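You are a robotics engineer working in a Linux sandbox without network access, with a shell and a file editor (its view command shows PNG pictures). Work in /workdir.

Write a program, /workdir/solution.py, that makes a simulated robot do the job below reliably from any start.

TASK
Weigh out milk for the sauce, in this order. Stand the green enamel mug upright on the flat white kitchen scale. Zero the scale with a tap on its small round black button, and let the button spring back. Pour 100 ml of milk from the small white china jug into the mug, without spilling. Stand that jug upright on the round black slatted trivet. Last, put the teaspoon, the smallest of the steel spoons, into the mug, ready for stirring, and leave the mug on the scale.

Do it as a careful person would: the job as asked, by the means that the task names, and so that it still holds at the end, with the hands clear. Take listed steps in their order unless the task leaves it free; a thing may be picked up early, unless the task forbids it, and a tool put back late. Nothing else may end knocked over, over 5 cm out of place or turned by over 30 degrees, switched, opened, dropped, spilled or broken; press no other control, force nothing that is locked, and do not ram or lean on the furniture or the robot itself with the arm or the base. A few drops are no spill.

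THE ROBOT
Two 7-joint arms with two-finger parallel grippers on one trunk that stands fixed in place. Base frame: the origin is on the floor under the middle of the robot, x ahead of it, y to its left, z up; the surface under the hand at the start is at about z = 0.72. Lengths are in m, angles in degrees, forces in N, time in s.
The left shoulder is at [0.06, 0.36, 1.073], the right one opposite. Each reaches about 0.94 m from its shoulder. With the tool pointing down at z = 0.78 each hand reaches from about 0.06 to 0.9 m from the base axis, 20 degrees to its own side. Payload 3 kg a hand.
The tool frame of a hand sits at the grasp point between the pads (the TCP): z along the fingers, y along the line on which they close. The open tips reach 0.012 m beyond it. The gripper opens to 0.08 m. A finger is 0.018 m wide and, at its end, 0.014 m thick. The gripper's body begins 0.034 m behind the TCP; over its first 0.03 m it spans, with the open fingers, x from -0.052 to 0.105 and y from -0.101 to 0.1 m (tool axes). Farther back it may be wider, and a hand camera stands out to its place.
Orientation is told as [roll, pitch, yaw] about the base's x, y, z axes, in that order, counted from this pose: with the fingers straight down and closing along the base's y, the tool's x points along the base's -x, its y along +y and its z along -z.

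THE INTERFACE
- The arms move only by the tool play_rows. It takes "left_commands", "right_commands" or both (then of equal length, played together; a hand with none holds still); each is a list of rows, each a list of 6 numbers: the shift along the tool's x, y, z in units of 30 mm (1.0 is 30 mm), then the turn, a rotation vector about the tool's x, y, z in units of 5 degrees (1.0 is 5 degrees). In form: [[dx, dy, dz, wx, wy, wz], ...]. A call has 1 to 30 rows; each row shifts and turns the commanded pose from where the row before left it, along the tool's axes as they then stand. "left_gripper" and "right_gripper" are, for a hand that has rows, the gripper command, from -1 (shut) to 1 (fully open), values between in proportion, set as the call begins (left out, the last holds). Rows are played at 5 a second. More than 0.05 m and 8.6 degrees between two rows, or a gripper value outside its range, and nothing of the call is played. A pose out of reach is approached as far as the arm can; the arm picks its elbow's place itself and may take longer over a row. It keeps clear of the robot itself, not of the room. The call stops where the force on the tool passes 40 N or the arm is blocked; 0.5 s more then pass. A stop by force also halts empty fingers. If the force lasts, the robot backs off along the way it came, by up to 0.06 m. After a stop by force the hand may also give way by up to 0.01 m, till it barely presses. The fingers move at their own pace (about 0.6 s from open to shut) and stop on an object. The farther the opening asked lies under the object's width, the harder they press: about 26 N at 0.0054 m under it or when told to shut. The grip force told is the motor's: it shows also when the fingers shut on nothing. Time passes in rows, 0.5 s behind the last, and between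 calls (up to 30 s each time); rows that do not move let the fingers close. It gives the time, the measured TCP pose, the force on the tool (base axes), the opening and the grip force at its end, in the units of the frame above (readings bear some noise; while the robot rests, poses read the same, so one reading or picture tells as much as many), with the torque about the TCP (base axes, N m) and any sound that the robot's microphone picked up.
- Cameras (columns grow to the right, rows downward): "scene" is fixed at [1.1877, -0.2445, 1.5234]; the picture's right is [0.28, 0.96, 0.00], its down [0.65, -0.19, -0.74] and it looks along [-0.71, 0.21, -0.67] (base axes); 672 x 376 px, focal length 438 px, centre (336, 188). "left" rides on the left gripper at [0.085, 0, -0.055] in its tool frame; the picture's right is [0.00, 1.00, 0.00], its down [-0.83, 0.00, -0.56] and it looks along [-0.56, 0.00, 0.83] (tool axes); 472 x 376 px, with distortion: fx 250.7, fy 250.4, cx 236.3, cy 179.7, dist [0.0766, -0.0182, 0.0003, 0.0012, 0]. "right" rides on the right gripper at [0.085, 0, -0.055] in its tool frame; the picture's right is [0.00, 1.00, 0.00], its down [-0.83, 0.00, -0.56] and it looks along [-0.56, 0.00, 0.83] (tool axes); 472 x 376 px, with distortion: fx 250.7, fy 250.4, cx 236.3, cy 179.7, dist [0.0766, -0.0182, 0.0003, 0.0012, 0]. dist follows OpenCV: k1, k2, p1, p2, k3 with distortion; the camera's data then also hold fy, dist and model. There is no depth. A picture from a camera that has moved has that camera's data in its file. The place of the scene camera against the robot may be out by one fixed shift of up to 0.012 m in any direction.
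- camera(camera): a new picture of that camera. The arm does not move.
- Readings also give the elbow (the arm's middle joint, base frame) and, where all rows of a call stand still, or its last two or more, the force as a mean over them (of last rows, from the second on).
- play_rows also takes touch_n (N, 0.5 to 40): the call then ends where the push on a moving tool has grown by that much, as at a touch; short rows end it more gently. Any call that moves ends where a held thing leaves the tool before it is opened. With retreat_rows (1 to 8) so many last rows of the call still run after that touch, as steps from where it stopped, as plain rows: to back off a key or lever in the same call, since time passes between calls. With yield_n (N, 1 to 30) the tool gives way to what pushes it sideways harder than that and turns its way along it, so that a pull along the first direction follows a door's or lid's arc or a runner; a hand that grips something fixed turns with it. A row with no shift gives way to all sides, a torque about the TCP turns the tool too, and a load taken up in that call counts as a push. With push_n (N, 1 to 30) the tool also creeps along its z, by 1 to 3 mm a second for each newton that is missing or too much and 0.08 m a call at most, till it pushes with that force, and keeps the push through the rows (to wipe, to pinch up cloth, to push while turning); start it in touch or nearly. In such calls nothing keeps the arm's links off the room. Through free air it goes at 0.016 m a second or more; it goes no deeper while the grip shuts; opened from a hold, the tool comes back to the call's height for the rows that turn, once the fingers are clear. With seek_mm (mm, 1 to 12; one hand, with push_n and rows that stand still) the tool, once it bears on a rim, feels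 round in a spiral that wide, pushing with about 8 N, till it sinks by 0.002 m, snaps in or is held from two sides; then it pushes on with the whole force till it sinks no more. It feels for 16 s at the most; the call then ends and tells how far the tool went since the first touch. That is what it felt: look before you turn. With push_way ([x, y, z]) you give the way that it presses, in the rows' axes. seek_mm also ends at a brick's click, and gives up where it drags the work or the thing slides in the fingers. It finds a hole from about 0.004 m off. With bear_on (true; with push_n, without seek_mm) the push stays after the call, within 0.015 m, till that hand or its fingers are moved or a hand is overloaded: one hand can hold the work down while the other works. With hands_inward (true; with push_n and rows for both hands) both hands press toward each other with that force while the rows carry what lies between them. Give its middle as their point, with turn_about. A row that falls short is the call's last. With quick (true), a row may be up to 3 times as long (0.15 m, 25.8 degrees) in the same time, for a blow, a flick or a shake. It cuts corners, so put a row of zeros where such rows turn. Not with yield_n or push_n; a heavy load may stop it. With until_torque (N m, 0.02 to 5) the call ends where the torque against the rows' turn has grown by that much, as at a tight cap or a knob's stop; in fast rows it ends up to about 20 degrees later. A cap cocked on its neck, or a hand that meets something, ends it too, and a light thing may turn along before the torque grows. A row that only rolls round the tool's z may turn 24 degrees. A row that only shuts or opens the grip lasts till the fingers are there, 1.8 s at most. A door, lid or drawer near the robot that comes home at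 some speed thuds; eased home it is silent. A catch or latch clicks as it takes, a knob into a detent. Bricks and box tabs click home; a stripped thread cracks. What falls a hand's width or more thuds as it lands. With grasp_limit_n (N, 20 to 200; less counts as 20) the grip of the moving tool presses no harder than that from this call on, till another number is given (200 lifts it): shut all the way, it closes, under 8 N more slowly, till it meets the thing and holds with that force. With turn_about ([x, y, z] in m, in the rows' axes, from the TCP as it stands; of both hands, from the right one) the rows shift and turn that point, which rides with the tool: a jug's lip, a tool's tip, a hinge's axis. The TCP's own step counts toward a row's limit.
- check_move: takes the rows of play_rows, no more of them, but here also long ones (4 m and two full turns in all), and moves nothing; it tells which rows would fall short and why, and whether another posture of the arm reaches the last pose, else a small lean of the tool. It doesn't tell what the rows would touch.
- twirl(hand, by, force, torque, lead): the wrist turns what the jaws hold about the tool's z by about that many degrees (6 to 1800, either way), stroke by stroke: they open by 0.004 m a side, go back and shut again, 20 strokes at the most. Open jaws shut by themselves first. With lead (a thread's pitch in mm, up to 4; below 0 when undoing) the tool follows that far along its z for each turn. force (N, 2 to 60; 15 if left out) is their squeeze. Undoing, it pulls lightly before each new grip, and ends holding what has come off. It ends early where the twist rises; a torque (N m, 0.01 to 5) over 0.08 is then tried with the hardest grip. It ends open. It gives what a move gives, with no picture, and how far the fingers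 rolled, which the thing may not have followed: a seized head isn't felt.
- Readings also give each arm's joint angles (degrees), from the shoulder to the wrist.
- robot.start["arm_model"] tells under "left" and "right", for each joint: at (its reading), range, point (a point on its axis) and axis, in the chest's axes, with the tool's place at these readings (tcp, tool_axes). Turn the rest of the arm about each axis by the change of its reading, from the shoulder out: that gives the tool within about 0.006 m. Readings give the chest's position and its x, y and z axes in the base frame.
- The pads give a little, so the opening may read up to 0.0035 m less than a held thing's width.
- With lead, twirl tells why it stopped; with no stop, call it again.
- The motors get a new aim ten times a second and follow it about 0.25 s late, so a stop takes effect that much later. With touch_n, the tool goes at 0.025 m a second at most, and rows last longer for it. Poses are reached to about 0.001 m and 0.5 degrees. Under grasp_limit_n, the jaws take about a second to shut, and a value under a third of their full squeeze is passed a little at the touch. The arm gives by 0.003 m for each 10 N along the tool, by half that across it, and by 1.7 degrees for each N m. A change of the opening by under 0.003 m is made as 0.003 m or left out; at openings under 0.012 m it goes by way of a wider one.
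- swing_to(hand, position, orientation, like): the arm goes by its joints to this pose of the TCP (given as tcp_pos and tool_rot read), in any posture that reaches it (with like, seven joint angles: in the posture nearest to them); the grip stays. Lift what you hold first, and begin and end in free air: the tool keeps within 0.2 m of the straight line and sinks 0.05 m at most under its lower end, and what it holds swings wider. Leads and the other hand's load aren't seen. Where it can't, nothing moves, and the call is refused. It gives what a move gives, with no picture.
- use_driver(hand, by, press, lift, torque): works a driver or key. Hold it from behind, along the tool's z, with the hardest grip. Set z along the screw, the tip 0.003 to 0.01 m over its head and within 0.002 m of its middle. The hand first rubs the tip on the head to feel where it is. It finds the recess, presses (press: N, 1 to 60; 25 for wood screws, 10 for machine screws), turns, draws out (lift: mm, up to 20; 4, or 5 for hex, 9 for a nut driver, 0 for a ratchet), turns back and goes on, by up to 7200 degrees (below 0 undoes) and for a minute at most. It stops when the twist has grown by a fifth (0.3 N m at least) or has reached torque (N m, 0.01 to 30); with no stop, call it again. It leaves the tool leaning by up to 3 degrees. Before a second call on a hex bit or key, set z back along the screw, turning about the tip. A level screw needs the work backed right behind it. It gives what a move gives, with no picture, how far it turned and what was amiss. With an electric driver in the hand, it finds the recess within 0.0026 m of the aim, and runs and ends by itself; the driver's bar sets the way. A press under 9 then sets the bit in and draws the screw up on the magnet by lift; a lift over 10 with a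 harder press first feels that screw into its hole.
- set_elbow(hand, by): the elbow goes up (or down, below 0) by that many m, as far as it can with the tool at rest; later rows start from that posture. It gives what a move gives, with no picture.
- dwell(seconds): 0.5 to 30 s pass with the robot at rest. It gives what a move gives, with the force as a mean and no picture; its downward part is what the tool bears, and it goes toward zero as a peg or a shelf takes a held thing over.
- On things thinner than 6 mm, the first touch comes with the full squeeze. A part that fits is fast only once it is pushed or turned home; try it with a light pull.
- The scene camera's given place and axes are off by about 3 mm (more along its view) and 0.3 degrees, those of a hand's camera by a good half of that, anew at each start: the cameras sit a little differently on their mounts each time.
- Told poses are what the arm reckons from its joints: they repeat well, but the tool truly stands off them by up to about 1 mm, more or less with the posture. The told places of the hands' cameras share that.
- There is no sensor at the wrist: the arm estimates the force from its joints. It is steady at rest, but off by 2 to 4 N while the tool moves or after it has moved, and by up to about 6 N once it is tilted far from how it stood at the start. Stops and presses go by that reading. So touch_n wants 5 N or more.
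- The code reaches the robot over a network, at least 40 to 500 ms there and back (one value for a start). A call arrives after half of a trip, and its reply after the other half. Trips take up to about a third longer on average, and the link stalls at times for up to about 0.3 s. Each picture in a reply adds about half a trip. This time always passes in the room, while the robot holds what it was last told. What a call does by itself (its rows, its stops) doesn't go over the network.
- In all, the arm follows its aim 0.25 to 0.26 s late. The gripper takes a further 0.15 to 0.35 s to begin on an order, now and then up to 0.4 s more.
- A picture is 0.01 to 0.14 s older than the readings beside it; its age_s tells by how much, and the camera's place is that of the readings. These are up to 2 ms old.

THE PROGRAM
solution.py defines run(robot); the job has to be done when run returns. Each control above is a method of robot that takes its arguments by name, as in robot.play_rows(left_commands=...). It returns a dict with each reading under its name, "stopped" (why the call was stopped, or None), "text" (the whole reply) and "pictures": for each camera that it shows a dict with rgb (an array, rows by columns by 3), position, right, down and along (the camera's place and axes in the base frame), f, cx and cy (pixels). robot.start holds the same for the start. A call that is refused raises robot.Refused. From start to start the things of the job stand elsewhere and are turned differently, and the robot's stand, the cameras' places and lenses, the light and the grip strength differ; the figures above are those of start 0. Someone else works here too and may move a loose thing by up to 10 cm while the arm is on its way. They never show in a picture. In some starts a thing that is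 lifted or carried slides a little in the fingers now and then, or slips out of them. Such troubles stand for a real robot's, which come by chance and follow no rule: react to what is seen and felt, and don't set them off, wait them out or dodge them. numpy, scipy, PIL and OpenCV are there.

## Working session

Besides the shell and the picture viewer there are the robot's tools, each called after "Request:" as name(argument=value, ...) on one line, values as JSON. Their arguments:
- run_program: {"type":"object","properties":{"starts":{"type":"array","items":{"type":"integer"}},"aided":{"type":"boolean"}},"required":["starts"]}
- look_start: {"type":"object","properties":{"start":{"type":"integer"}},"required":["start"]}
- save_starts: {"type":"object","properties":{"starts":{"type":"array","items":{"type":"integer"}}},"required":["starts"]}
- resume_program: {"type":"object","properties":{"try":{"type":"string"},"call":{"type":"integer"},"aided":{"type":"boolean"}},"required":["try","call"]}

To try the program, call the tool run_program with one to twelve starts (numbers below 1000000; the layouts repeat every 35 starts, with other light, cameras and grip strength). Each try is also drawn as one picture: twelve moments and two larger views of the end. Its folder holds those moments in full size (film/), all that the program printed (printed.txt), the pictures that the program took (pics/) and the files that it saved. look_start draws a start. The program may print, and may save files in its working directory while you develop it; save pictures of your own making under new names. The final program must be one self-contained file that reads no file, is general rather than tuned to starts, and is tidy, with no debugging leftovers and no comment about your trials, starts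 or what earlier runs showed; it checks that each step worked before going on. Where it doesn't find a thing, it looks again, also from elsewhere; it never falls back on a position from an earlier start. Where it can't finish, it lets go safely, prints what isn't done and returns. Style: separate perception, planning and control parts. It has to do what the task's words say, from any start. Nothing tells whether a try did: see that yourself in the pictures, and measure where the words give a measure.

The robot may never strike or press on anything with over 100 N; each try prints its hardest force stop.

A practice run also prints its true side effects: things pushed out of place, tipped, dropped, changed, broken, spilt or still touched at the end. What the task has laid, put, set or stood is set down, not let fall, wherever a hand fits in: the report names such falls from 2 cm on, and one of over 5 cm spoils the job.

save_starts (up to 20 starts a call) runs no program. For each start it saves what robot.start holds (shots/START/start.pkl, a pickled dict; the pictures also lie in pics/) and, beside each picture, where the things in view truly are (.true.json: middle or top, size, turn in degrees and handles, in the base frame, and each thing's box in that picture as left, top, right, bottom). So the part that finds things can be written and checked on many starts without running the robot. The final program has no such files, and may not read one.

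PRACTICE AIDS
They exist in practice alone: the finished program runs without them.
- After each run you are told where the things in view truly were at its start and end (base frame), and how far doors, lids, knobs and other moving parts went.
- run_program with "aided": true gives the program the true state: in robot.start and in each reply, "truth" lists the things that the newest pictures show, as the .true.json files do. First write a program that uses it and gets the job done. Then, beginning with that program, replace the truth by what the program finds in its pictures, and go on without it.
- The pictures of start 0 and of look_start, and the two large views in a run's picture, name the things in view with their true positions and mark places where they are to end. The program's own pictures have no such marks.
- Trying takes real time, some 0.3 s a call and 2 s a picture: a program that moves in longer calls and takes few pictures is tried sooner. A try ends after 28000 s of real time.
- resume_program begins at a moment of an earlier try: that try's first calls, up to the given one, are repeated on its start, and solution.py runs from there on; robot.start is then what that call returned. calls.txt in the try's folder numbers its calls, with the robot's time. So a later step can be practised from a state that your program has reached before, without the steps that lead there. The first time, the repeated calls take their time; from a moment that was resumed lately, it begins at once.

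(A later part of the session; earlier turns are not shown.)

```bash
cd /workdir && ls && wc -l src/*.py && cat src/a_head.py src/b1_see.py
```

```text
build.sh
dev
pics
runs
shots
solution.py
src
start0
view
  190 src/a_head.py
  298 src/b1_see.py
   78 src/b2_relief.py
   61 src/b3_display.py
   64 src/b4_scene.py
  434 src/c_plan.py
   96 src/d1_rig.py
  260 src/d2_work.py
  209 src/d3_job.py
 1690 total
"""Weigh out milk: mug onto the scale, tare, pour 100 ml, jug onto the trivet, teaspoon into the mug.

A pose is [x, y, z, roll, pitch, yaw] in the base frame, in metres and degrees. A thing's frame
sits in the middle of its foot with z up; x points to the mug's handle, the jug's spout, the
spoon's bowl and away from the scale's display. The hand's frame sits at the TCP with z toward
the wrist and the camera on its -x side.
"""
from collections import namedtuple
from contextlib import suppress
from itertools import product

import cv2
import numpy as np
from scipy import ndimage
from scipy.interpolate import CubicSpline
from scipy.spatial import cKDTree
from scipy.spatial.transform import Rotation

# ======================================================================================
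# Dimensions and geometry
# ======================================================================================

SIDES = ("left", "right")
TABLE = 0.72
MILK_GRAMS = 103  # 100 ml at 1.03 g/ml

MUG_WALL, MUG_RIM, MUG_HEIGHT, MUG_FLOOR = 0.040, 0.043, 0.080, 0.003
MUG_HANDLE = [(0.040, 0.066), (0.052, 0.070), (0.064, 0.067), (0.072, 0.057), (0.073, 0.047),
              (0.067, 0.035), (0.054, 0.026), (0.040, 0.023)]
JUG_PROFILE = [(0.028, 0.0), (0.0335, 0.016), (0.0375, 0.035), (0.0355, 0.052), (0.031, 0.070),
               (0.0295, 0.080), (0.030, 0.090), (0.031, 0.100)]
JUG_HANDLE = [(-0.030, 0.083), (-0.044, 0.087), (-0.058, 0.083), (-0.068, 0.074), (-0.071, 0.063),
              (-0.066, 0.048), (-0.053, 0.034), (-0.037, 0.029)]
JUG_LIP = np.array([0.040, 0.0, 0.100])
# Along the spoon: x, half width, height.
SPOON_PROFILE = np.array([
    (-0.070, 0.0030, 0.001), (-0.066, 0.0045, 0.001), (-0.045, 0.0040, 0.003), (-0.010, 0.0028, 0.009),
    (0.015, 0.0022, 0.013), (0.023, 0.0030, 0.012), (0.028, 0.0085, 0.012), (0.036, 0.0128, 0.012),
    (0.046, 0.0143, 0.012), (0.056, 0.0128, 0.012), (0.064, 0.0090, 0.012), (0.070, 0.0020, 0.012)])
SCALE_HALF, SCALE_CORNER, SCALE_HEIGHT = (0.110, 0.085), 0.018, 0.018
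SCALE_PAN = np.array([0.018, 0.0, SCALE_HEIGHT])
SCALE_BUTTON = np.array([-0.086, -0.055, SCALE_HEIGHT + 0.003])
SCALE_DISPLAY = np.array([-0.086, 0.0, SCALE_HEIGHT])
DISPLAY_HALF = (0.012, 0.030)
TRIVET_RADIUS, TRIVET_HEIGHT = 0.090, 0.018

TOOL_AXES = np.diag([-1.0, 1.0, -1.0])  # the robot's tool axes in the hand's frame
CAMERA_PLACE = np.array([-0.085, 0.0, 0.055])
CAMERA_SLANT = 34.2
FINGER_REACH = 0.012
FULL_OPENING = 0.08
UP = np.array([0.0, 0.0, 1.0])


class Setback(Exception):
    """Something is not as expected; the step is to be taken up again."""


class Unfinished(Exception):
    """A step cannot be completed."""


def make_pose(position, roll=0.0, pitch=0.0, yaw=0.0):
    return np.array([*position, roll, pitch, yaw], float)


def axes(pose):
    """Rotation matrices of one pose or of an array of poses."""
    angles = np.radians(np.asarray(pose)[..., 3:])
    (cr, cp, cy), (sr, sp, sy) = np.moveaxis(np.cos(angles), -1, 0), np.moveaxis(np.sin(angles), -1, 0)
    cells = [cy * cp, cy * sp * sr - sy * cr, cy * sp * cr + sy * sr,
             sy * cp, sy * sp * sr + cy * cr, sy * sp * cr - cy * sr,
             -sp, cp * sr, cp * cr]
    return np.stack(cells, -1).reshape(angles.shape[:-1] + (3, 3))


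def pose_from(position, matrix):
    angles = [np.arctan2(matrix[2, 1], matrix[2, 2]), -np.arcsin(np.clip(matrix[2, 0], -1, 1)),
              np.arctan2(matrix[1, 0], matrix[0, 0])]
    return np.r_[position, np.degrees(angles)]


def to_world(pose, points):
    return np.asarray(points) @ axes(pose).T + pose[:3]


def compose(outer, inner):
    return pose_from(to_world(outer, inner[:3]), axes(outer) @ axes(inner))


def invert(pose):
    back = axes(pose).T
    return pose_from(-back @ pose[:3], back)


def raised(pose, by):
    return pose + [0, 0, by, 0, 0, 0]


def at_height(pose, z):
    return raised(pose, z - pose[2])


def wrap(angle):
    return (angle + 180.0) % 360.0 - 180.0


def heading(angle):
    angle = np.radians(angle)
    return np.stack([np.cos(angle), np.sin(angle), np.zeros_like(angle)], -1)


def bearing(vector):
    return np.degrees(np.arctan2(vector[1], vector[0]))


def flat_distance(a, b):
    return np.hypot(a[0] - b[0], a[1] - b[1])


def angle_between(a, b):
    """Angle between the orientations of two poses."""
    return np.degrees(np.arccos(np.clip((np.trace(axes(a).T @ axes(b)) - 1) / 2, -1, 1)))


def near(a, b, distance, angle):
    return np.linalg.norm(a[:3] - b[:3]) <= distance and angle_between(a, b) <= angle


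def tilt_of(pose):
    return np.degrees(np.arccos(np.clip(axes(pose)[2, 2], -1, 1)))


def unwrapped(poses):
    """The poses as an array in which each angle follows the one before it the short way."""
    path = np.array(poses, float)
    path[1:, 3:] = path[0, 3:] + np.cumsum(wrap(np.diff(path[:, 3:], axis=0)), axis=0)
    return path


def ring(radius, z, count=36):
    return radius * heading(np.arange(count) * 360.0 / count) + z * UP


def box_points(xs, ys, zs, spacing=0.008):
    """Points that cover the sides and the underside of a box."""
    ticks = [np.linspace(a, b, int(np.ceil(abs(b - a) / spacing)) + 1) for a, b in (xs, ys, zs)]
    points = np.array(list(product(*ticks)))
    return points[np.isin(points[:, 0], xs) | np.isin(points[:, 1], ys) | (points[:, 2] == zs[0])]


def finger_points(opening):
    inner = opening / 2
    one = np.vstack([box_points((-0.009, 0.009), (inner, inner + 0.014), (-FINGER_REACH, 0.012)),
                     box_points((-0.011, 0.011), (inner + 0.002, inner + 0.026), (0.016, 0.035))])
    return np.vstack([one, one * [1, -1, 1]])


def jug_ring(radius, z, count=36):
    """A level section of the jug's outside, drawn out to the spout near the top."""
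    angles = wrap(np.arange(count) * 360.0 / count)
    spout = (JUG_LIP[0] - JUG_PROFILE[-1][0]) * np.clip((z - 0.078) / 0.022, 0, 1)
    return (radius + spout * np.exp(-(np.abs(angles) / 24.0) ** 1.6))[:, None] * heading(angles) + z * UP


def handle_points(curve, half_width):
    return np.array([(x, y, z) for x, z in curve for y in (-half_width, half_width)])


HAND_BODY = np.vstack([box_points((-0.031, 0.031), (-0.103, 0.103), (0.035, 0.105), 0.012),
                       box_points((0.031, 0.052), (-0.021, 0.021), (0.043, 0.081)),
                       box_points((-0.106, -0.068), (-0.016, 0.016), (0.036, 0.082), 0.012),
                       box_points((-0.068, -0.031), (-0.006, 0.006), (0.062, 0.095), 0.012),
                       ring(0.05, 0.14, 12), ring(0.055, 0.2, 12)])
# The solid parts of each thing that is carried, as points in its own frame.
SOLIDS = {
    "mug": np.vstack([ring(MUG_WALL, 0), ring(MUG_RIM, MUG_HEIGHT), handle_points(MUG_HANDLE, 0.008)]),
    "jug": np.vstack([jug_ring(np.interp(z, *np.array(JUG_PROFILE).T[::-1]), z, 24)
                      for z in np.linspace(0, 0.1, 15)] + [handle_points(JUG_HANDLE, 0.008)]),
    "spoon": np.vstack([SPOON_PROFILE * [1, side, 1] for side in (-1, 1)] + [[0.046, 0, 0]]),
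}

# Discs (x, radius, height) that cover each thing, seen from above.
FOOTPRINTS = {
    "mug": [(0, MUG_RIM, MUG_HEIGHT), (0.050, 0.012, 0.074), (0.066, 0.012, 0.07)],
    "jug": [(0, 0.039, 0.1), (-0.046, 0.012, 0.092), (-0.064, 0.012, 0.087)],
    "spoon": [(x, 0.008, 0.012) for x in np.arange(-0.065, 0.03, 0.01)] + [(0.048, 0.02, 0.014)],
    "scale": [(x, SCALE_HALF[1] + 0.005, SCALE_HEIGHT) for x in (-0.035, 0, 0.035)],
    "trivet": [(0, TRIVET_RADIUS, TRIVET_HEIGHT)],
}


# ======================================================================================
# Perception
# ======================================================================================

class View:
    """A picture from a hand's camera, with the geometry to look up points of the room in it."""

    def __init__(self, picture, hand, opening):
        self.origin = np.array(picture["position"], float)
        self.axes = np.array([picture[name] for name in ("right", "down", "along")], float)
        self.focal = np.array([picture["f"], picture.get("fy", picture["f"])], float)
        self.centre = np.array([picture["cx"], picture["cy"]], float) - 0.5
        self.lens = [float(k) for k in picture.get("dist", np.zeros(5))]
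        self.rgb = np.asarray(picture["rgb"], np.float32)
        red, green, blue = np.moveaxis(np.log(cv2.GaussianBlur(self.rgb, (0, 0), 0.6) + 6), 2, 0)
        shown = np.ones(red.shape, np.float32)
        for side, piece in product((1, -1), FINGER_PIECES):
            corners = self.project(to_world(hand, (piece + [0, opening / 2, 0]) * [1, side, 1]))
            cv2.fillConvexPoly(shown, cv2.convexHull(corners.round().astype(np.int32)), 0)
        # Coolness, greenness and lightness; their differences do not depend on the light's colour.
        self.tones = np.dstack([blue - red, green - (red + blue) / 2, (red + green + blue) / 3,
                                cv2.erode(shown, np.ones((5, 5)))])
        self.wood = self._find_wood()

    def _find_wood(self):
        """Mask of the bare table top, which is the warmest of the tones that cover much of it."""
        tones = self.sample(self.tones, Relief.places[60:150:2, 40:260:2] + TABLE * UP).reshape(-1, 4)
        tones = tones if tones[:, 3].sum() > 600 else self.tones[::4, ::4].reshape(-1, 4)
        tones = tones[tones[:, 3] > 0.999]
        typical = np.median(tones[np.abs(tones[:, 0] - np.percentile(tones[:, 0], 30)) < 0.07], axis=0)
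        cool, green, light, _ = np.moveaxis(cv2.GaussianBlur(self.tones, (0, 0), 0.7) - typical, 2, 0)
        return ((cool > -0.24) & (cool < 0.14) & (np.abs(green) < 0.07) & (light > -0.9)).astype(np.float32)

    def project(self, points):
        local = ((points - self.origin) @ self.axes.T).astype(np.float32)
        x, y = np.moveaxis(np.clip(local[..., :2] / np.maximum(local[..., 2:], 1e-3), -1.3, 1.3), -1, 0)
        k1, k2, p1, p2, k3 = self.lens
        rr = x * x + y * y
        gain = 1 + rr * (k1 + rr * (k2 + rr * k3)) + 2 * (p1 * y + p2 * x)
        return (np.stack([x * gain + p2 * rr, y * gain + p1 * rr], -1) * self.focal + self.centre).astype(np.float32)

    def sample(self, image, points):
        """The image's values at a two-dimensional array of points; zero outside the picture."""
        return cv2.remap(image, self.project(points), None, cv2.INTER_LINEAR)

    def silhouette(self, things, balls=()):
        """Mask of the pixels that the things and the balls (centre, radius) cover, with a margin."""
        shapes = [to_world(pose, outline.pieces) for kind, pose in things.items() for outline in OUTLINES[kind]]
        shapes += [[centre + radius * BALL] for centre, radius in balls if (centre - self.origin) @ self.axes[2] > radius]
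        mask = np.zeros(self.wood.shape, np.uint8)
        for shape in shapes:
            for piece in self.project(np.array(shape)):
                cv2.fillConvexPoly(mask, cv2.convexHull(piece.round().astype(np.int32)), 1)
        return cv2.dilate(mask, np.ones((9, 9))) > 0

    def hide(self, things, balls=()):
        """Leave what the things and the balls cover out of all further look-ups."""
        self.tones[self.silhouette(things, balls), 3] = 0

    def verdicts(self, things):
        """For each pixel: -1 for bare table, 1 for clutter, 0 for the fingers and the known things."""
        other = ndimage.binary_opening(self.wood < 0.5, np.ones((2, 2)))
        other |= ndimage.binary_fill_holes(ndimage.binary_closing(other, iterations=2))
        return (np.where(other, ~self.silhouette(things), -1) * (self.tones[..., 3] > 0.5)).astype(np.float32)

    def pixel_size(self, point):
        return np.linalg.norm(point[:3] - self.origin) / self.focal[0]

    def outline(self, pieces, spacing):
        """Points on the outline of a union of convex pieces, and the outward directions there."""
        local = (pieces - self.origin) @ self.axes.T
        depth = np.maximum(local[..., 2], 0.01)
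        flat = np.clip(local[..., :2] / depth[..., None], -3, 3)
        low, high = np.clip([flat.min((0, 1)), flat.max((0, 1))], -1.1, 1.1)
        zoom = 400 / max((high - low).max(), 0.01)
        canvas = np.zeros((408, 408), np.uint8)
        for piece in ((flat - low) * zoom + 4) * 16:
            cv2.fillConvexPoly(canvas, cv2.convexHull(piece.astype(np.int32)), 1, shift=4)
        step = max(2, int(spacing / depth.mean() * zoom))
        found = [np.zeros((0, 4))]
        for chain in cv2.findContours(canvas, cv2.RETR_LIST, cv2.CHAIN_APPROX_NONE)[0]:
            chain = chain[:, 0]
            along = (np.roll(chain, -4, 0) - np.roll(chain, 4, 0))[::step]
            if len(chain) > 30:
                found.append(np.c_[(chain[::step] - 4) / zoom + low, -along[:, 1], along[:, 0]])
        found = np.vstack(found)
        nearest = cKDTree(flat.reshape(-1, 2)).query(found[:, :2])[1]
        points = np.c_[found[:, :2], np.ones(len(found))] * depth.reshape(-1, 1)[nearest]
        outward = found[:, 2:] / np.maximum(np.linalg.norm(found[:, 2:], axis=1, keepdims=True), 1e-6)
        return points @ self.axes + self.origin, outward @ self.axes[:2]


def joined(sections):
    """Convex pieces that link each section of a shape to the next."""
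    return np.array([np.vstack(pair) for pair in zip(sections, sections[1:])])


def strap(curve, half_width, half_thickness):
    """Pieces of a handle that follows a curve in the x-z plane."""
    curve = np.array(curve)
    knots = np.arange(len(curve))
    path = CubicSpline(knots, curve)(np.linspace(0, knots[-1], 2 * len(curve)))
    blob = np.array([(x, y, z) for x, z in half_thickness * ring(1, 0, 12)[:, :2] for y in (-half_width, half_width, 0)])
    return joined([blob + [x, 0, z] for x, z in path])


def slab(half, corner, low, high):
    arcs = ring(1, 0, 36) @ axes(make_pose((0, 0, 0), yaw=5)).T
    rim = corner * arcs + np.sign(arcs) * [half[0] - corner, half[1] - corner, 0]
    rim = np.vstack([np.linspace(a, b, 6, endpoint=False) for a, b in zip(rim, np.roll(rim, -1, 0))])
    return joined([rim + low * UP, rim + high * UP])


def hoop(radius, z, thickness):
    section = thickness * ring(1, 0, 12)[:, [0, 2, 1]] + [radius, 0, z]
    return joined([to_world(make_pose((0, 0, 0), yaw=yaw), section) for yaw in range(0, 361, 10)])


BALL = np.vstack([ring(np.sqrt(1 - z * z), z, 10) for z in (-0.9, -0.5, 0, 0.5, 0.9)])
FINGER_PIECES = [np.array(list(product((-0.009, 0.009), (0, 0.015), (-0.011, 0.012)))),
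                 np.array([(x, y, z) for x in (-0.012, 0.012)
                           for y, z in ((0, 0.008), (0.017, 0), (0.031, 0.035), (0.033, 0.07), (0.003, 0.07))])]

# How tones rise from outside an outline to inside it: weights of coolness, greenness, lightness.
PALE, DARK, GREEN, ENAMEL, STEEL, SHADED, GLASS = np.array(
    [(4, 0, 1.5), (1, 0, -4), (1, 7, -0.8), (3, -10, 1.5), (6, 0, 0), (0, 0, -6), (5, 10, -4)], float)

# An outline is that of some convex pieces, with the tone step across it, how deep inside that tone
# is probed, and its share of the score. A beacon has pairs of points in and around a thing that
# serve from any side, about the point at x, and place it to within the slack.
Outline = namedtuple("Outline", "pieces tone depth share")
Beacon = namedtuple("Beacon", "x inside outside tone slack")
OUTLINES = {
    "mug": [Outline(np.vstack([joined([ring(MUG_WALL - 0.003, 0), ring(MUG_WALL, 0.006), ring(MUG_WALL, 0.04),
                                       ring(MUG_WALL, MUG_HEIGHT - 0.004), ring(MUG_RIM + 0.001, MUG_HEIGHT - 0.001)]),
                               strap(MUG_HANDLE, 0.006, 0.0012)]), GREEN, 0.003, 0.45),
            Outline(hoop(MUG_RIM, MUG_HEIGHT - 0.0007, 0.0014), DARK, 0.0014, 0.25),
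            Outline(ring(MUG_RIM - 0.0014, MUG_HEIGHT)[None], ENAMEL, 0.008, 0.3)],
    "jug": [Outline(np.vstack([joined([jug_ring(radius, z) for radius, z in JUG_PROFILE]),
                               strap(JUG_HANDLE, 0.006, 0.0045)]), PALE, 0.004, 0.85),
            Outline(jug_ring(JUG_PROFILE[-1][0] - 0.003, 0.1)[None], SHADED, 0.002, 0.15)],
    "spoon": [Outline(joined([ring(1, 0, 8)[:, [2, 0, 1]] * [0, half, 0.001] + [x, 0, z] for x, half, z in part]),
                      STEEL, 0.002, 0.5) for part in (SPOON_PROFILE[:6], SPOON_PROFILE[5:])],
    "scale": [Outline(slab(SCALE_HALF, SCALE_CORNER, 0.004, SCALE_HEIGHT), PALE, 0.012, 0.76),
              Outline((SCALE_BUTTON + ring(0.009, -0.0005))[None], DARK, 0.002, 0.12),
              Outline(SCALE_DISPLAY + slab(DISPLAY_HALF, 0.001, 0, 0), GLASS, 0.002, 0.12)],
    "trivet": [Outline(joined([ring(TRIVET_RADIUS, z, 72) for z in (TRIVET_HEIGHT - 0.006, TRIVET_HEIGHT)]),
                       DARK, 0.006, 1.0)],
}
BEACONS = {
    "mug": Beacon(0, np.vstack([ring(*at, 12) for at in ((0.037, 0.008), (0.04, 0.04), (0.04, 0.065), (0.043, 0.079))]),
                  np.vstack([ring(*at, 12) for at in ((0.062, 0.0), (0.062, 0.04), (0.062, 0.085), (0.03, 0.08))]),
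                  np.array([1.5, 7.0, -1.5]), 0.02),
    "jug": Beacon(0, np.vstack([ring(0.026, z, 10) for z in (0.02, 0.05, 0.09)]),
                  np.vstack([ring(0.056, z, 10) for z in (0.0, 0.05, 0.11)]), PALE, 0.018),
    "spoon": Beacon(0.046, np.vstack([ring(0.004, 0.01, 8), ring(0.009, 0.01, 16)]), ring(0.029, 0.005, 24),
                    STEEL, 0.01),
    "scale": Beacon(0, np.vstack([ring(0.035, 0.018, 8), ring(0.072, 0.018, 16)]), ring(0.135, 0.0, 24), PALE, 0.036),
    "trivet": Beacon(0, ring(0.084, 0.016, 24), ring(0.105, 0.0, 24), DARK, 0.015),
}
Sighting = namedtuple("Sighting", "score pose")
UNSEEN = Sighting(0.0, np.zeros(6))


def best_of(sightings):
    return max(sightings, key=lambda sighting: sighting.score)


def contrast(view, inside, outside, weights):
    """For each row of point pairs: summed agreement with the expected tone steps, and pairs seen."""
    inner, outer = view.sample(view.tones, inside), view.sample(view.tones, outside)
    seen = np.minimum(inner[..., 3], outer[..., 3]) > 0.999
    return (np.tanh((inner - outer)[..., :3] @ weights) * seen).sum(-1), seen.sum(-1)


def outline_votes(kind, views, pose, reach, frame, shifts):
    """For each outline: its share, and for each shift its agreement and the part seen, in whole outlines."""
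    turns = axes(frame) @ axes(shifts) @ axes(frame).T
    pivots = to_world(frame, shifts[:, :3])[:, None]
    for pieces, weights, depth, share in OUTLINES[kind]:
        votes, most = np.zeros((2, len(shifts))), 1
        for view in views:
            points, outward = view.outline(to_world(pose, pieces), max(0.002, reach / 2, 2.5 * view.pixel_size(pose)))
            if len(points):
                width = max(reach, 1.2 * view.pixel_size(pose))
                pair = [(points + by * outward - frame[:3]) @ turns.transpose(0, 2, 1) + pivots
                        for by in (-min(width, depth), width)]
                votes += contrast(view, *pair, weights)
                most = max(most, len(points))
        yield share, *votes / most


def outline_scores(kind, views, pose, reach, frame=None, shifts=np.zeros((1, 6))):
    """How well the thing's outlines lie on edges, for each shift of its pose within the frame.

    An outline is marked down if much of it is out of view.
    """
    votes = outline_votes(kind, views, pose, reach, pose if frame is None else frame, shifts)
    return sum(share * agreement / np.maximum(seen, 0.65) for share, agreement, seen in votes)


def glimpse(kind, view, pose):
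    """Scores of just the part of a thing that is in view, at its pose and elsewhere, and that part's size."""
    offsets = np.array(list(product(np.linspace(-0.09, 0.09, 49), repeat=2)))
    here = np.hypot(*offsets.T) < 0.012
    votes = outline_votes(kind, [view], pose, 0.004, pose, np.pad(offsets, ((0, 0), (0, 4))))
    agreement, seen = sum(share * np.array(pair) for share, *pair in votes)
    part = seen[here].mean()
    scores = agreement / np.maximum(seen, max(part, 0.1))
    return scores[here].max(), scores[~here].max(), part


def fit(kind, views, pose, frame=None, free=(0, 1, 5), span=(0.012, 12.0), rounds=4):
    """Slide and turn a pose, along the free coordinates of a frame, till its outlines fit best."""
    free = free[:2] if kind == "trivet" else free
    grid = np.array(list(product(np.linspace(-1, 1, 7), repeat=len(free))))
    shifts = np.zeros((len(grid), 6))
    shifts[:, free] = grid * np.repeat(span, 3)[list(free)]
    for stage in range(rounds):
        pivot = pose if frame is None else frame
        scaled = shifts / 2.2 ** stage
        scores = outline_scores(kind, views, pose, max(0.0012, span[0] / 2.5 / 2 ** stage), pivot, scaled)
        weights = np.exp((scores - scores.max()) / 0.01)
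        pose = compose(compose(pivot, weights @ scaled / weights.sum()), compose(invert(pivot), pose))
    return Sighting(outline_scores(kind, views, pose, 0.002)[0], pose)


def beacons(kind, views, foot, centre, half, count):
    """The likeliest places for a thing within a box."""
    beacon = BEACONS[kind]
    xs, ys = (c + np.arange(-h, h, 0.005 if kind == "spoon" else 0.008) for c, h in zip(centre, half))
    places = np.array(list(product(xs, ys, [foot])))
    agreement, seen = np.zeros((2, len(places)))
    for view, part in product(views, np.array_split(np.arange(len(places)), len(places) // 8000 + 1)):
        outside = places[part, None] + beacon.outside
        more, pairs = contrast(view, places[part, None] + beacon.inside, outside, beacon.tone)
        agreement[part] += more * (view.sample(view.wood, outside).mean(1) ** 2 if kind == "spoon" else 1)
        seen[part] += pairs
    scores = (agreement / (seen + 0.3 * len(beacon.inside))).reshape(len(xs), len(ys))
    peaks = np.flatnonzero((scores == ndimage.maximum_filter(scores, 7)) & (scores > 0.1))
    return places[peaks[np.argsort(-scores.flat[peaks])[:count]]]


def best_turns(kind, views, place, slack, count):
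    """The best rough poses of a thing with its beacon near a place, each turned another way."""
    shifts = np.array([make_pose((x, y, 0)) for x, y in product(np.linspace(-slack, slack, 5), repeat=2)])
    poses = [make_pose(place - BEACONS[kind].x * heading(yaw), yaw=yaw)
             for yaw in np.arange(0.0, 360, {"trivet": 360, "spoon": 8}.get(kind, 12))]
    table = np.array([outline_scores(kind, views, pose, slack / 2, pose, shifts) for pose in poses])
    scores = table.max(1)
    scores[scores < ndimage.maximum_filter1d(scores, 5, mode="wrap")] = -1
    return [compose(poses[i], shifts[table[i].argmax()]) for i in np.argsort(-scores)[:count]]


def vetted(kind, views, sighting):
    """Mark down a teaspoon without bare table beyond both its ends: it may be part of a larger spoon."""
    if kind != "spoon":
        return sighting
    beyond = to_world(sighting.pose, [[(end * x, 0, 0.005) for x in (0.078, 0.084, 0.09)] for end in (-1, 1)])
    covered = np.mean([view.sample(view.tones, beyond)[..., 3] * (1 - view.sample(view.wood, beyond)) for view in views], 0)
    return sighting._replace(score=sighting.score * (1 - 0.5 * covered.mean(1).max()))


def corroborated(kind, views, sighting):
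    """Score a sighting by the two views that show it best, allowing each camera a small error of its own."""
    if kind == "spoon":
        return sighting
    scores = sorted(fit(kind, [view], sighting.pose, span=(0.005, 4.0), rounds=2).score for view in views)
    return sighting._replace(score=np.mean(scores[-2:]))


def search(kind, views, foot=TABLE, centre=(0.58, 0.0), half=(0.42, 0.66), count=8):
    """The best fit of a thing that stands within a box, turned any way."""
    beacon, rough, sightings = BEACONS[kind], [], [UNSEEN]
    for place in beacons(kind, views, foot, centre, half, count):
        showing = [view for view in views if view.sample(view.tones, place + ring(0.03, 0.02, 6)[None])[..., 3].any()]
        pose = best_turns(kind, showing, place, beacon.slack, 1)[0]
        rough.append((vetted(kind, showing, fit(kind, showing, pose, span=(0.6 * beacon.slack, 9.0), rounds=3)), showing))
    for sighting, showing in sorted(rough, key=lambda pair: -pair[0].score)[:3]:
        turns = best_turns(kind, showing, to_world(sighting.pose, [beacon.x, 0, 0]), 0.006, 2)
        sighting = best_of(vetted(kind, showing, fit(kind, showing, pose, span=(0.008, 9.0))) for pose in turns)
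        sightings.append(corroborated(kind, views, sighting))
    return best_of(sightings)


def fit_hold(kind, view, hand, hold, margin):
    """The hand's pose in the frame of the thing it holds, which may have slid or swung between the pads.

    A change counts only if it betters the score by the margin.
    """
    expected = compose(hand, invert(hold))
    best = Sighting(outline_scores(kind, [view], expected, 0.002)[0] + margin, expected)
    for swing in (0, -16, 16):
        start = compose(compose(hand, make_pose((0, 0, 0), pitch=swing)), invert(hold))
        best = best_of([best, fit(kind, [view], start, hand, (0, 2, 4), (0.009, 12.0), 5)])
    return Sighting(best.score, compose(invert(best.pose), hand))
```

```bash
cd /workdir && cat src/b2_relief.py src/b3_display.py src/b4_scene.py
```

```text
class Relief:
    """Heights of what stands on the table, and where its top is bare."""

    CELL = 0.005
    CORNER = np.array([0.1, -0.8])
    SHAPE = (200, 320)
    places = np.dstack([*(np.indices(SHAPE) * CELL + CORNER[:, None, None]), np.zeros(SHAPE)])

    def __init__(self, heights, clear):
        self.heights, self.clear = heights, clear

    @classmethod
    def cells(cls, points):
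        index = np.round((np.asarray(points)[..., :2] - cls.CORNER) / cls.CELL).astype(int)
        return tuple(np.moveaxis(np.clip(index, 0, np.array(cls.SHAPE) - 1), -1, 0))

    def with_things(self, things):
        """A copy that also holds the given things, with sloping margins around everything."""
        heights, clear = self.heights.copy(), self.clear.copy()
        for kind, pose in sorted(things.items(), key=lambda item: item[1][2]):
            local = (self.places - pose[:3] * [1, 1, 0]) @ axes(make_pose((0, 0, 0), yaw=pose[5]))
            for x, radius, top in FOOTPRINTS[kind]:
                inside = np.hypot(local[..., 0] - x, local[..., 1]) < radius
                heights[inside], clear[inside] = pose[2] + top, False
        offsets = np.hypot(*(np.indices((9, 9)) - 4)) * self.CELL
        return Relief(ndimage.grey_dilation(heights, structure=-4 * np.maximum(0, offsets - 0.003)), clear)

    def gap(self, points):
        """Least height of the points over what is under them."""
        return (points[:, 2] - self.heights[self.cells(points)]).min()

    def highest(self, a, b, half_width):
        """The greatest height near the straight way from a to b."""
        line = a[:2] + np.linspace(0, 1, 25)[:, None] * (b[:2] - a[:2])
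        around = np.vstack([ring(share * half_width, 0, 32)[:, :2] for share in (0, 0.3, 0.55, 0.8, 1)])
        return self.heights[self.cells(line[:, None] + around)].max()

    def free_spots(self, radius):
        """Places on a coarse grid with bare table all around."""
        room = ndimage.distance_transform_edt(ndimage.binary_closing(self.clear)) * self.CELL
        return self.places[::8, ::8][room[::8, ::8] > radius] + TABLE * UP


class Carver:
    """Builds the relief of the clutter: the space through which no view sees bare table."""

    LEVELS = TABLE + np.arange(0.0, 0.091, 0.01)

    def __init__(self, views, things):
        ground = Relief.places + TABLE * UP
        shown = sum(view.sample(view.tones, ground)[..., 3] > 0.999 for view in views)
        bare = sum(view.sample(view.wood * view.tones[..., 3], ground) > 0.5 for view in views)
        broad = ndimage.binary_opening(bare > 0.74 * shown, iterations=5)
        parts = ndimage.label(broad)[0]
        largest = np.argwhere(parts == np.bincount(parts[broad], minlength=1).argmax())
        hull = cv2.convexHull(largest[:, ::-1].astype(np.int32))
        self.top = cv2.fillConvexPoly(np.zeros(Relief.SHAPE, np.uint8), hull, 1) > 0
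        self.inland = ndimage.binary_erosion(np.maximum.accumulate(self.top), iterations=8, border_value=1)
        self.free, self.filled = np.zeros((2, len(self.LEVELS), *Relief.SHAPE))
        for view in views:
            self.add(view, things)

    def add(self, view, things):
        verdicts = view.verdicts(things)
        for free, filled, z in zip(self.free, self.filled, self.LEVELS):
            points = Relief.places + z * UP
            behind = view.origin + (points - view.origin) * (view.origin[2] - TABLE) / max(view.origin[2] - z, 0.01)
            votes = view.sample(verdicts, points)
            free += votes < -0.9
            filled += (votes > 0.1) & self.inland[Relief.cells(behind)]

    def relief(self):
        solid = (self.filled > 1 + 3 * self.free) & self.inland
        heights = np.where(solid, self.LEVELS[:, None, None] + 0.01, TABLE).max(0)
        heights = ndimage.grey_opening(heights, 3)
        return Relief(heights, self.top & (self.filled[0] <= 1.5 * self.free[0]) & (heights <= TABLE))


class Display:
    """Reads the scale by matching its display against drawings of all the numbers it may show."""

    VALUES = np.arange(-20, 400)
    PIXEL, SHAPE, LEEWAY = 0.0005, (44, 112), 11
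    UNIT, BASELINE = 0.000217, -26  # of the glyphs' coordinates
    TEXT_WIDTH = 0.0515  # longer texts are shrunk to this
    # Each glyph's width and its strokes, as x, y, x, y, ...
    GLYPHS = {
        "0": (55.6, [28, 64, 41, 57, 45, 34, 41, 12, 28, 5, 15, 12, 11, 34, 15, 57, 28, 64]),
        "1": (55.6, [12, 51, 30, 63], [30, 63, 30, 6], [11, 5, 48, 5]),
        "2": (55.6, [11, 52, 17, 61, 28, 64, 39, 60, 43, 50, 38, 38, 25, 27, 14, 16, 10, 6], [10, 5, 47, 5]),
        "3": (55.6, [11, 53, 17, 61, 28, 64, 39, 61, 43, 51, 38, 41, 24, 36],
              [24, 35, 39, 31, 45, 20, 39, 8, 28, 5, 16, 8, 10, 17]),
        "4": (55.6, [39, 5, 39, 64], [36, 63, 7, 20], [7, 19, 50, 19]),
        "5": (55.6, [45, 63, 15, 63], [15, 63, 13, 35], [13, 35, 29, 41, 41, 36, 45, 23, 40, 9, 28, 5, 16, 8, 11, 15]),
        "6": (55.6, [43, 57, 30, 64, 17, 58, 11, 40, 11, 25, 16, 10, 29, 5, 41, 10, 45, 22, 41, 35, 29, 40, 12, 31]),
        "7": (55.6, [9, 63, 45, 63], [45, 62, 32, 40, 24, 21, 22, 5]),
        "8": (55.6, [28, 37, 15, 42, 12, 52, 17, 62, 28, 65, 39, 62, 44, 52, 41, 42, 28, 37],
              [28, 36, 14, 31, 10, 20, 15, 8, 28, 4, 41, 8, 46, 20, 42, 31, 28, 36]),
        "9": (55.6, [12, 12, 26, 5, 39, 11, 45, 29, 45, 44, 39, 59, 27, 64, 15, 59, 10, 46, 15, 33, 26, 28, 44, 37]),
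        "g": (61.1, [46, 36, 28, 49, 15, 42, 11, 27, 15, 12, 28, 5, 46, 18],
              [48, 48, 48, 24, 47, 1, 43, -11, 31, -16, 19, -14, 14, -8]),
        "-": (33.3, [10, 26, 24, 26]),
        " ": (27.8,),
    }

    def __init__(self):
        curves = {sign: [CubicSpline(np.linspace(0, 1, len(s) // 2), np.reshape(s, (-1, 2)))(np.linspace(0, 1, 30))
                         for s in strokes] for sign, (_, *strokes) in self.GLYPHS.items()}
        self.patterns = self._normalised(np.array([self._drawing(f"{value} g", curves) for value in self.VALUES]))

    def _drawing(self, text, curves):
        canvas = np.zeros(np.multiply(self.SHAPE, 4), np.uint8)
        width = sum(self.GLYPHS[sign][0] for sign in text)
        zoom = min(self.UNIT, self.TEXT_WIDTH / width) * 4 / self.PIXEL
        pen = np.array([-width / 2, self.BASELINE])
        for sign in text:
            lines = [(pen + curve) * [zoom, -zoom] + np.divide(canvas.shape[::-1], 2) for curve in curves[sign]]
            cv2.polylines(canvas, [line.astype(np.int32) for line in lines], False, 255, round(12 * zoom))
            pen[0] += self.GLYPHS[sign][0]
        small = cv2.resize(canvas, self.SHAPE[::-1], interpolation=cv2.INTER_AREA)
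        return cv2.GaussianBlur(small.astype(np.float32), (0, 0), 1.3)

    @staticmethod
    def _normalised(images):
        rows = images.reshape(-1, images.shape[-2] * images.shape[-1])
        rows = rows - rows.mean(1, keepdims=True)
        return rows / np.maximum(np.linalg.norm(rows, axis=1, keepdims=True), 1e-6)

    def read(self, view, scale):
        """The grams shown, or None if the display is not legible."""
        shape = np.add(self.SHAPE, 2 * self.LEEWAY)
        down, right = (np.indices(shape) - (shape[:, None, None] - 1) / 2) * self.PIXEL
        grey = view.sample(view.rgb, to_world(scale, SCALE_DISPLAY + np.dstack([-down, -right, 0 * down]))).mean(2)
        ink = 1 - grey / np.maximum(ndimage.grey_closing(grey, 13), 1)
        windows = self._normalised(np.lib.stride_tricks.sliding_window_view(ink, self.SHAPE))
        scores = (windows @ self.patterns.T).max(0)
        return int(self.VALUES[scores.argmax()]) if scores.max() > 0.85 else None


class Scene:
    """What is known about the things of the job and the clutter around them."""

    # Least scores at which a fit is believed where the thing is expected, at which it is believed
    # anywhere else, and at which no better one is sought.
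    LIKELY = {"mug": 0.36, "jug": 0.45, "spoon": 0.5, "scale": 0.5, "trivet": 0.45}
    CLEAR = {"mug": 0.45, "jug": 0.55, "spoon": 0.58, "scale": 0.6, "trivet": 0.62}
    SURE = {"mug": 0.5, "jug": 0.7, "spoon": 0.72, "scale": 0.7, "trivet": 0.65}
    BASES = {"scale": SCALE_HEIGHT, "trivet": TRIVET_HEIGHT}

    def __init__(self):
        self.things = {}
        self.missing = ["scale", "trivet", "mug", "jug", "spoon"]
        self.carver = None

    def find_missing(self, views, bars):
        """Search the whole table for the missing things."""
        for kind in list(self.missing):
            self._adopt(kind, self._search(kind, views), bars[kind])
        if not self.missing and self.carver is None:
            self.carver = Carver(views, self.things)

    def track(self, kind, view):
        """Find a thing again at or near its last place; if the view does not show it, it is missing."""
        last = self.things[kind]
        sighting = fit(kind, [view], last)
        if sighting.score < self.SURE[kind]:
            nearby = self._search(kind, [view], centre=last[:2], half=(0.16, 0.16), count=4)
            sighting = nearby if nearby.score > sighting.score + 0.04 else sighting
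        bars = self.LIKELY if flat_distance(sighting.pose, last) < 0.02 else self.CLEAR
        return self._adopt(kind, sighting, bars[kind])

    def in_place(self, kind, view):
        """Whether a thing is still at its place, going by the part in view; None if that is too small."""
        here, elsewhere, part = glimpse(kind, view, self.things[kind])
        return bool(here > max(0.85 * self.LIKELY[kind], elsewhere - 0.04)) if part > 0.15 else None

    def carries(self, base, pose):
        """Whether something at this pose stands on the scale or the trivet."""
        return any(flat_distance(pose, to_world(self.things[base], [x, 0, 0])) < radius - 0.01
                   for x, radius, _ in FOOTPRINTS[base])

    def relief(self, without=None):
        return self.carver.relief().with_things({kind: pose for kind, pose in self.things.items() if kind != without})

    def _search(self, kind, views, **box):
        """The best fit of a thing on the bare table within a box, or on the scale or the trivet."""
        sightings = [search(kind, views, **box)]
        for base, height in self.BASES.items():
            if kind in SOLIDS and base in self.things:
                on_base = search(kind, views, TABLE + height, self.things[base][:2], (0.09, 0.09), 3)
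                sightings = [sighting for sighting in sightings if not self.carries(base, sighting.pose)]
                sightings.append(on_base if self.carries(base, on_base.pose) else UNSEEN)
        return best_of(sightings)

    def _adopt(self, kind, sighting, bar):
        self.missing = [other for other in self.missing if other != kind]
        if sighting.score >= bar:
            self.things[kind] = sighting.pose
        else:
            self.missing.append(kind)
        return sighting.score >= bar
```

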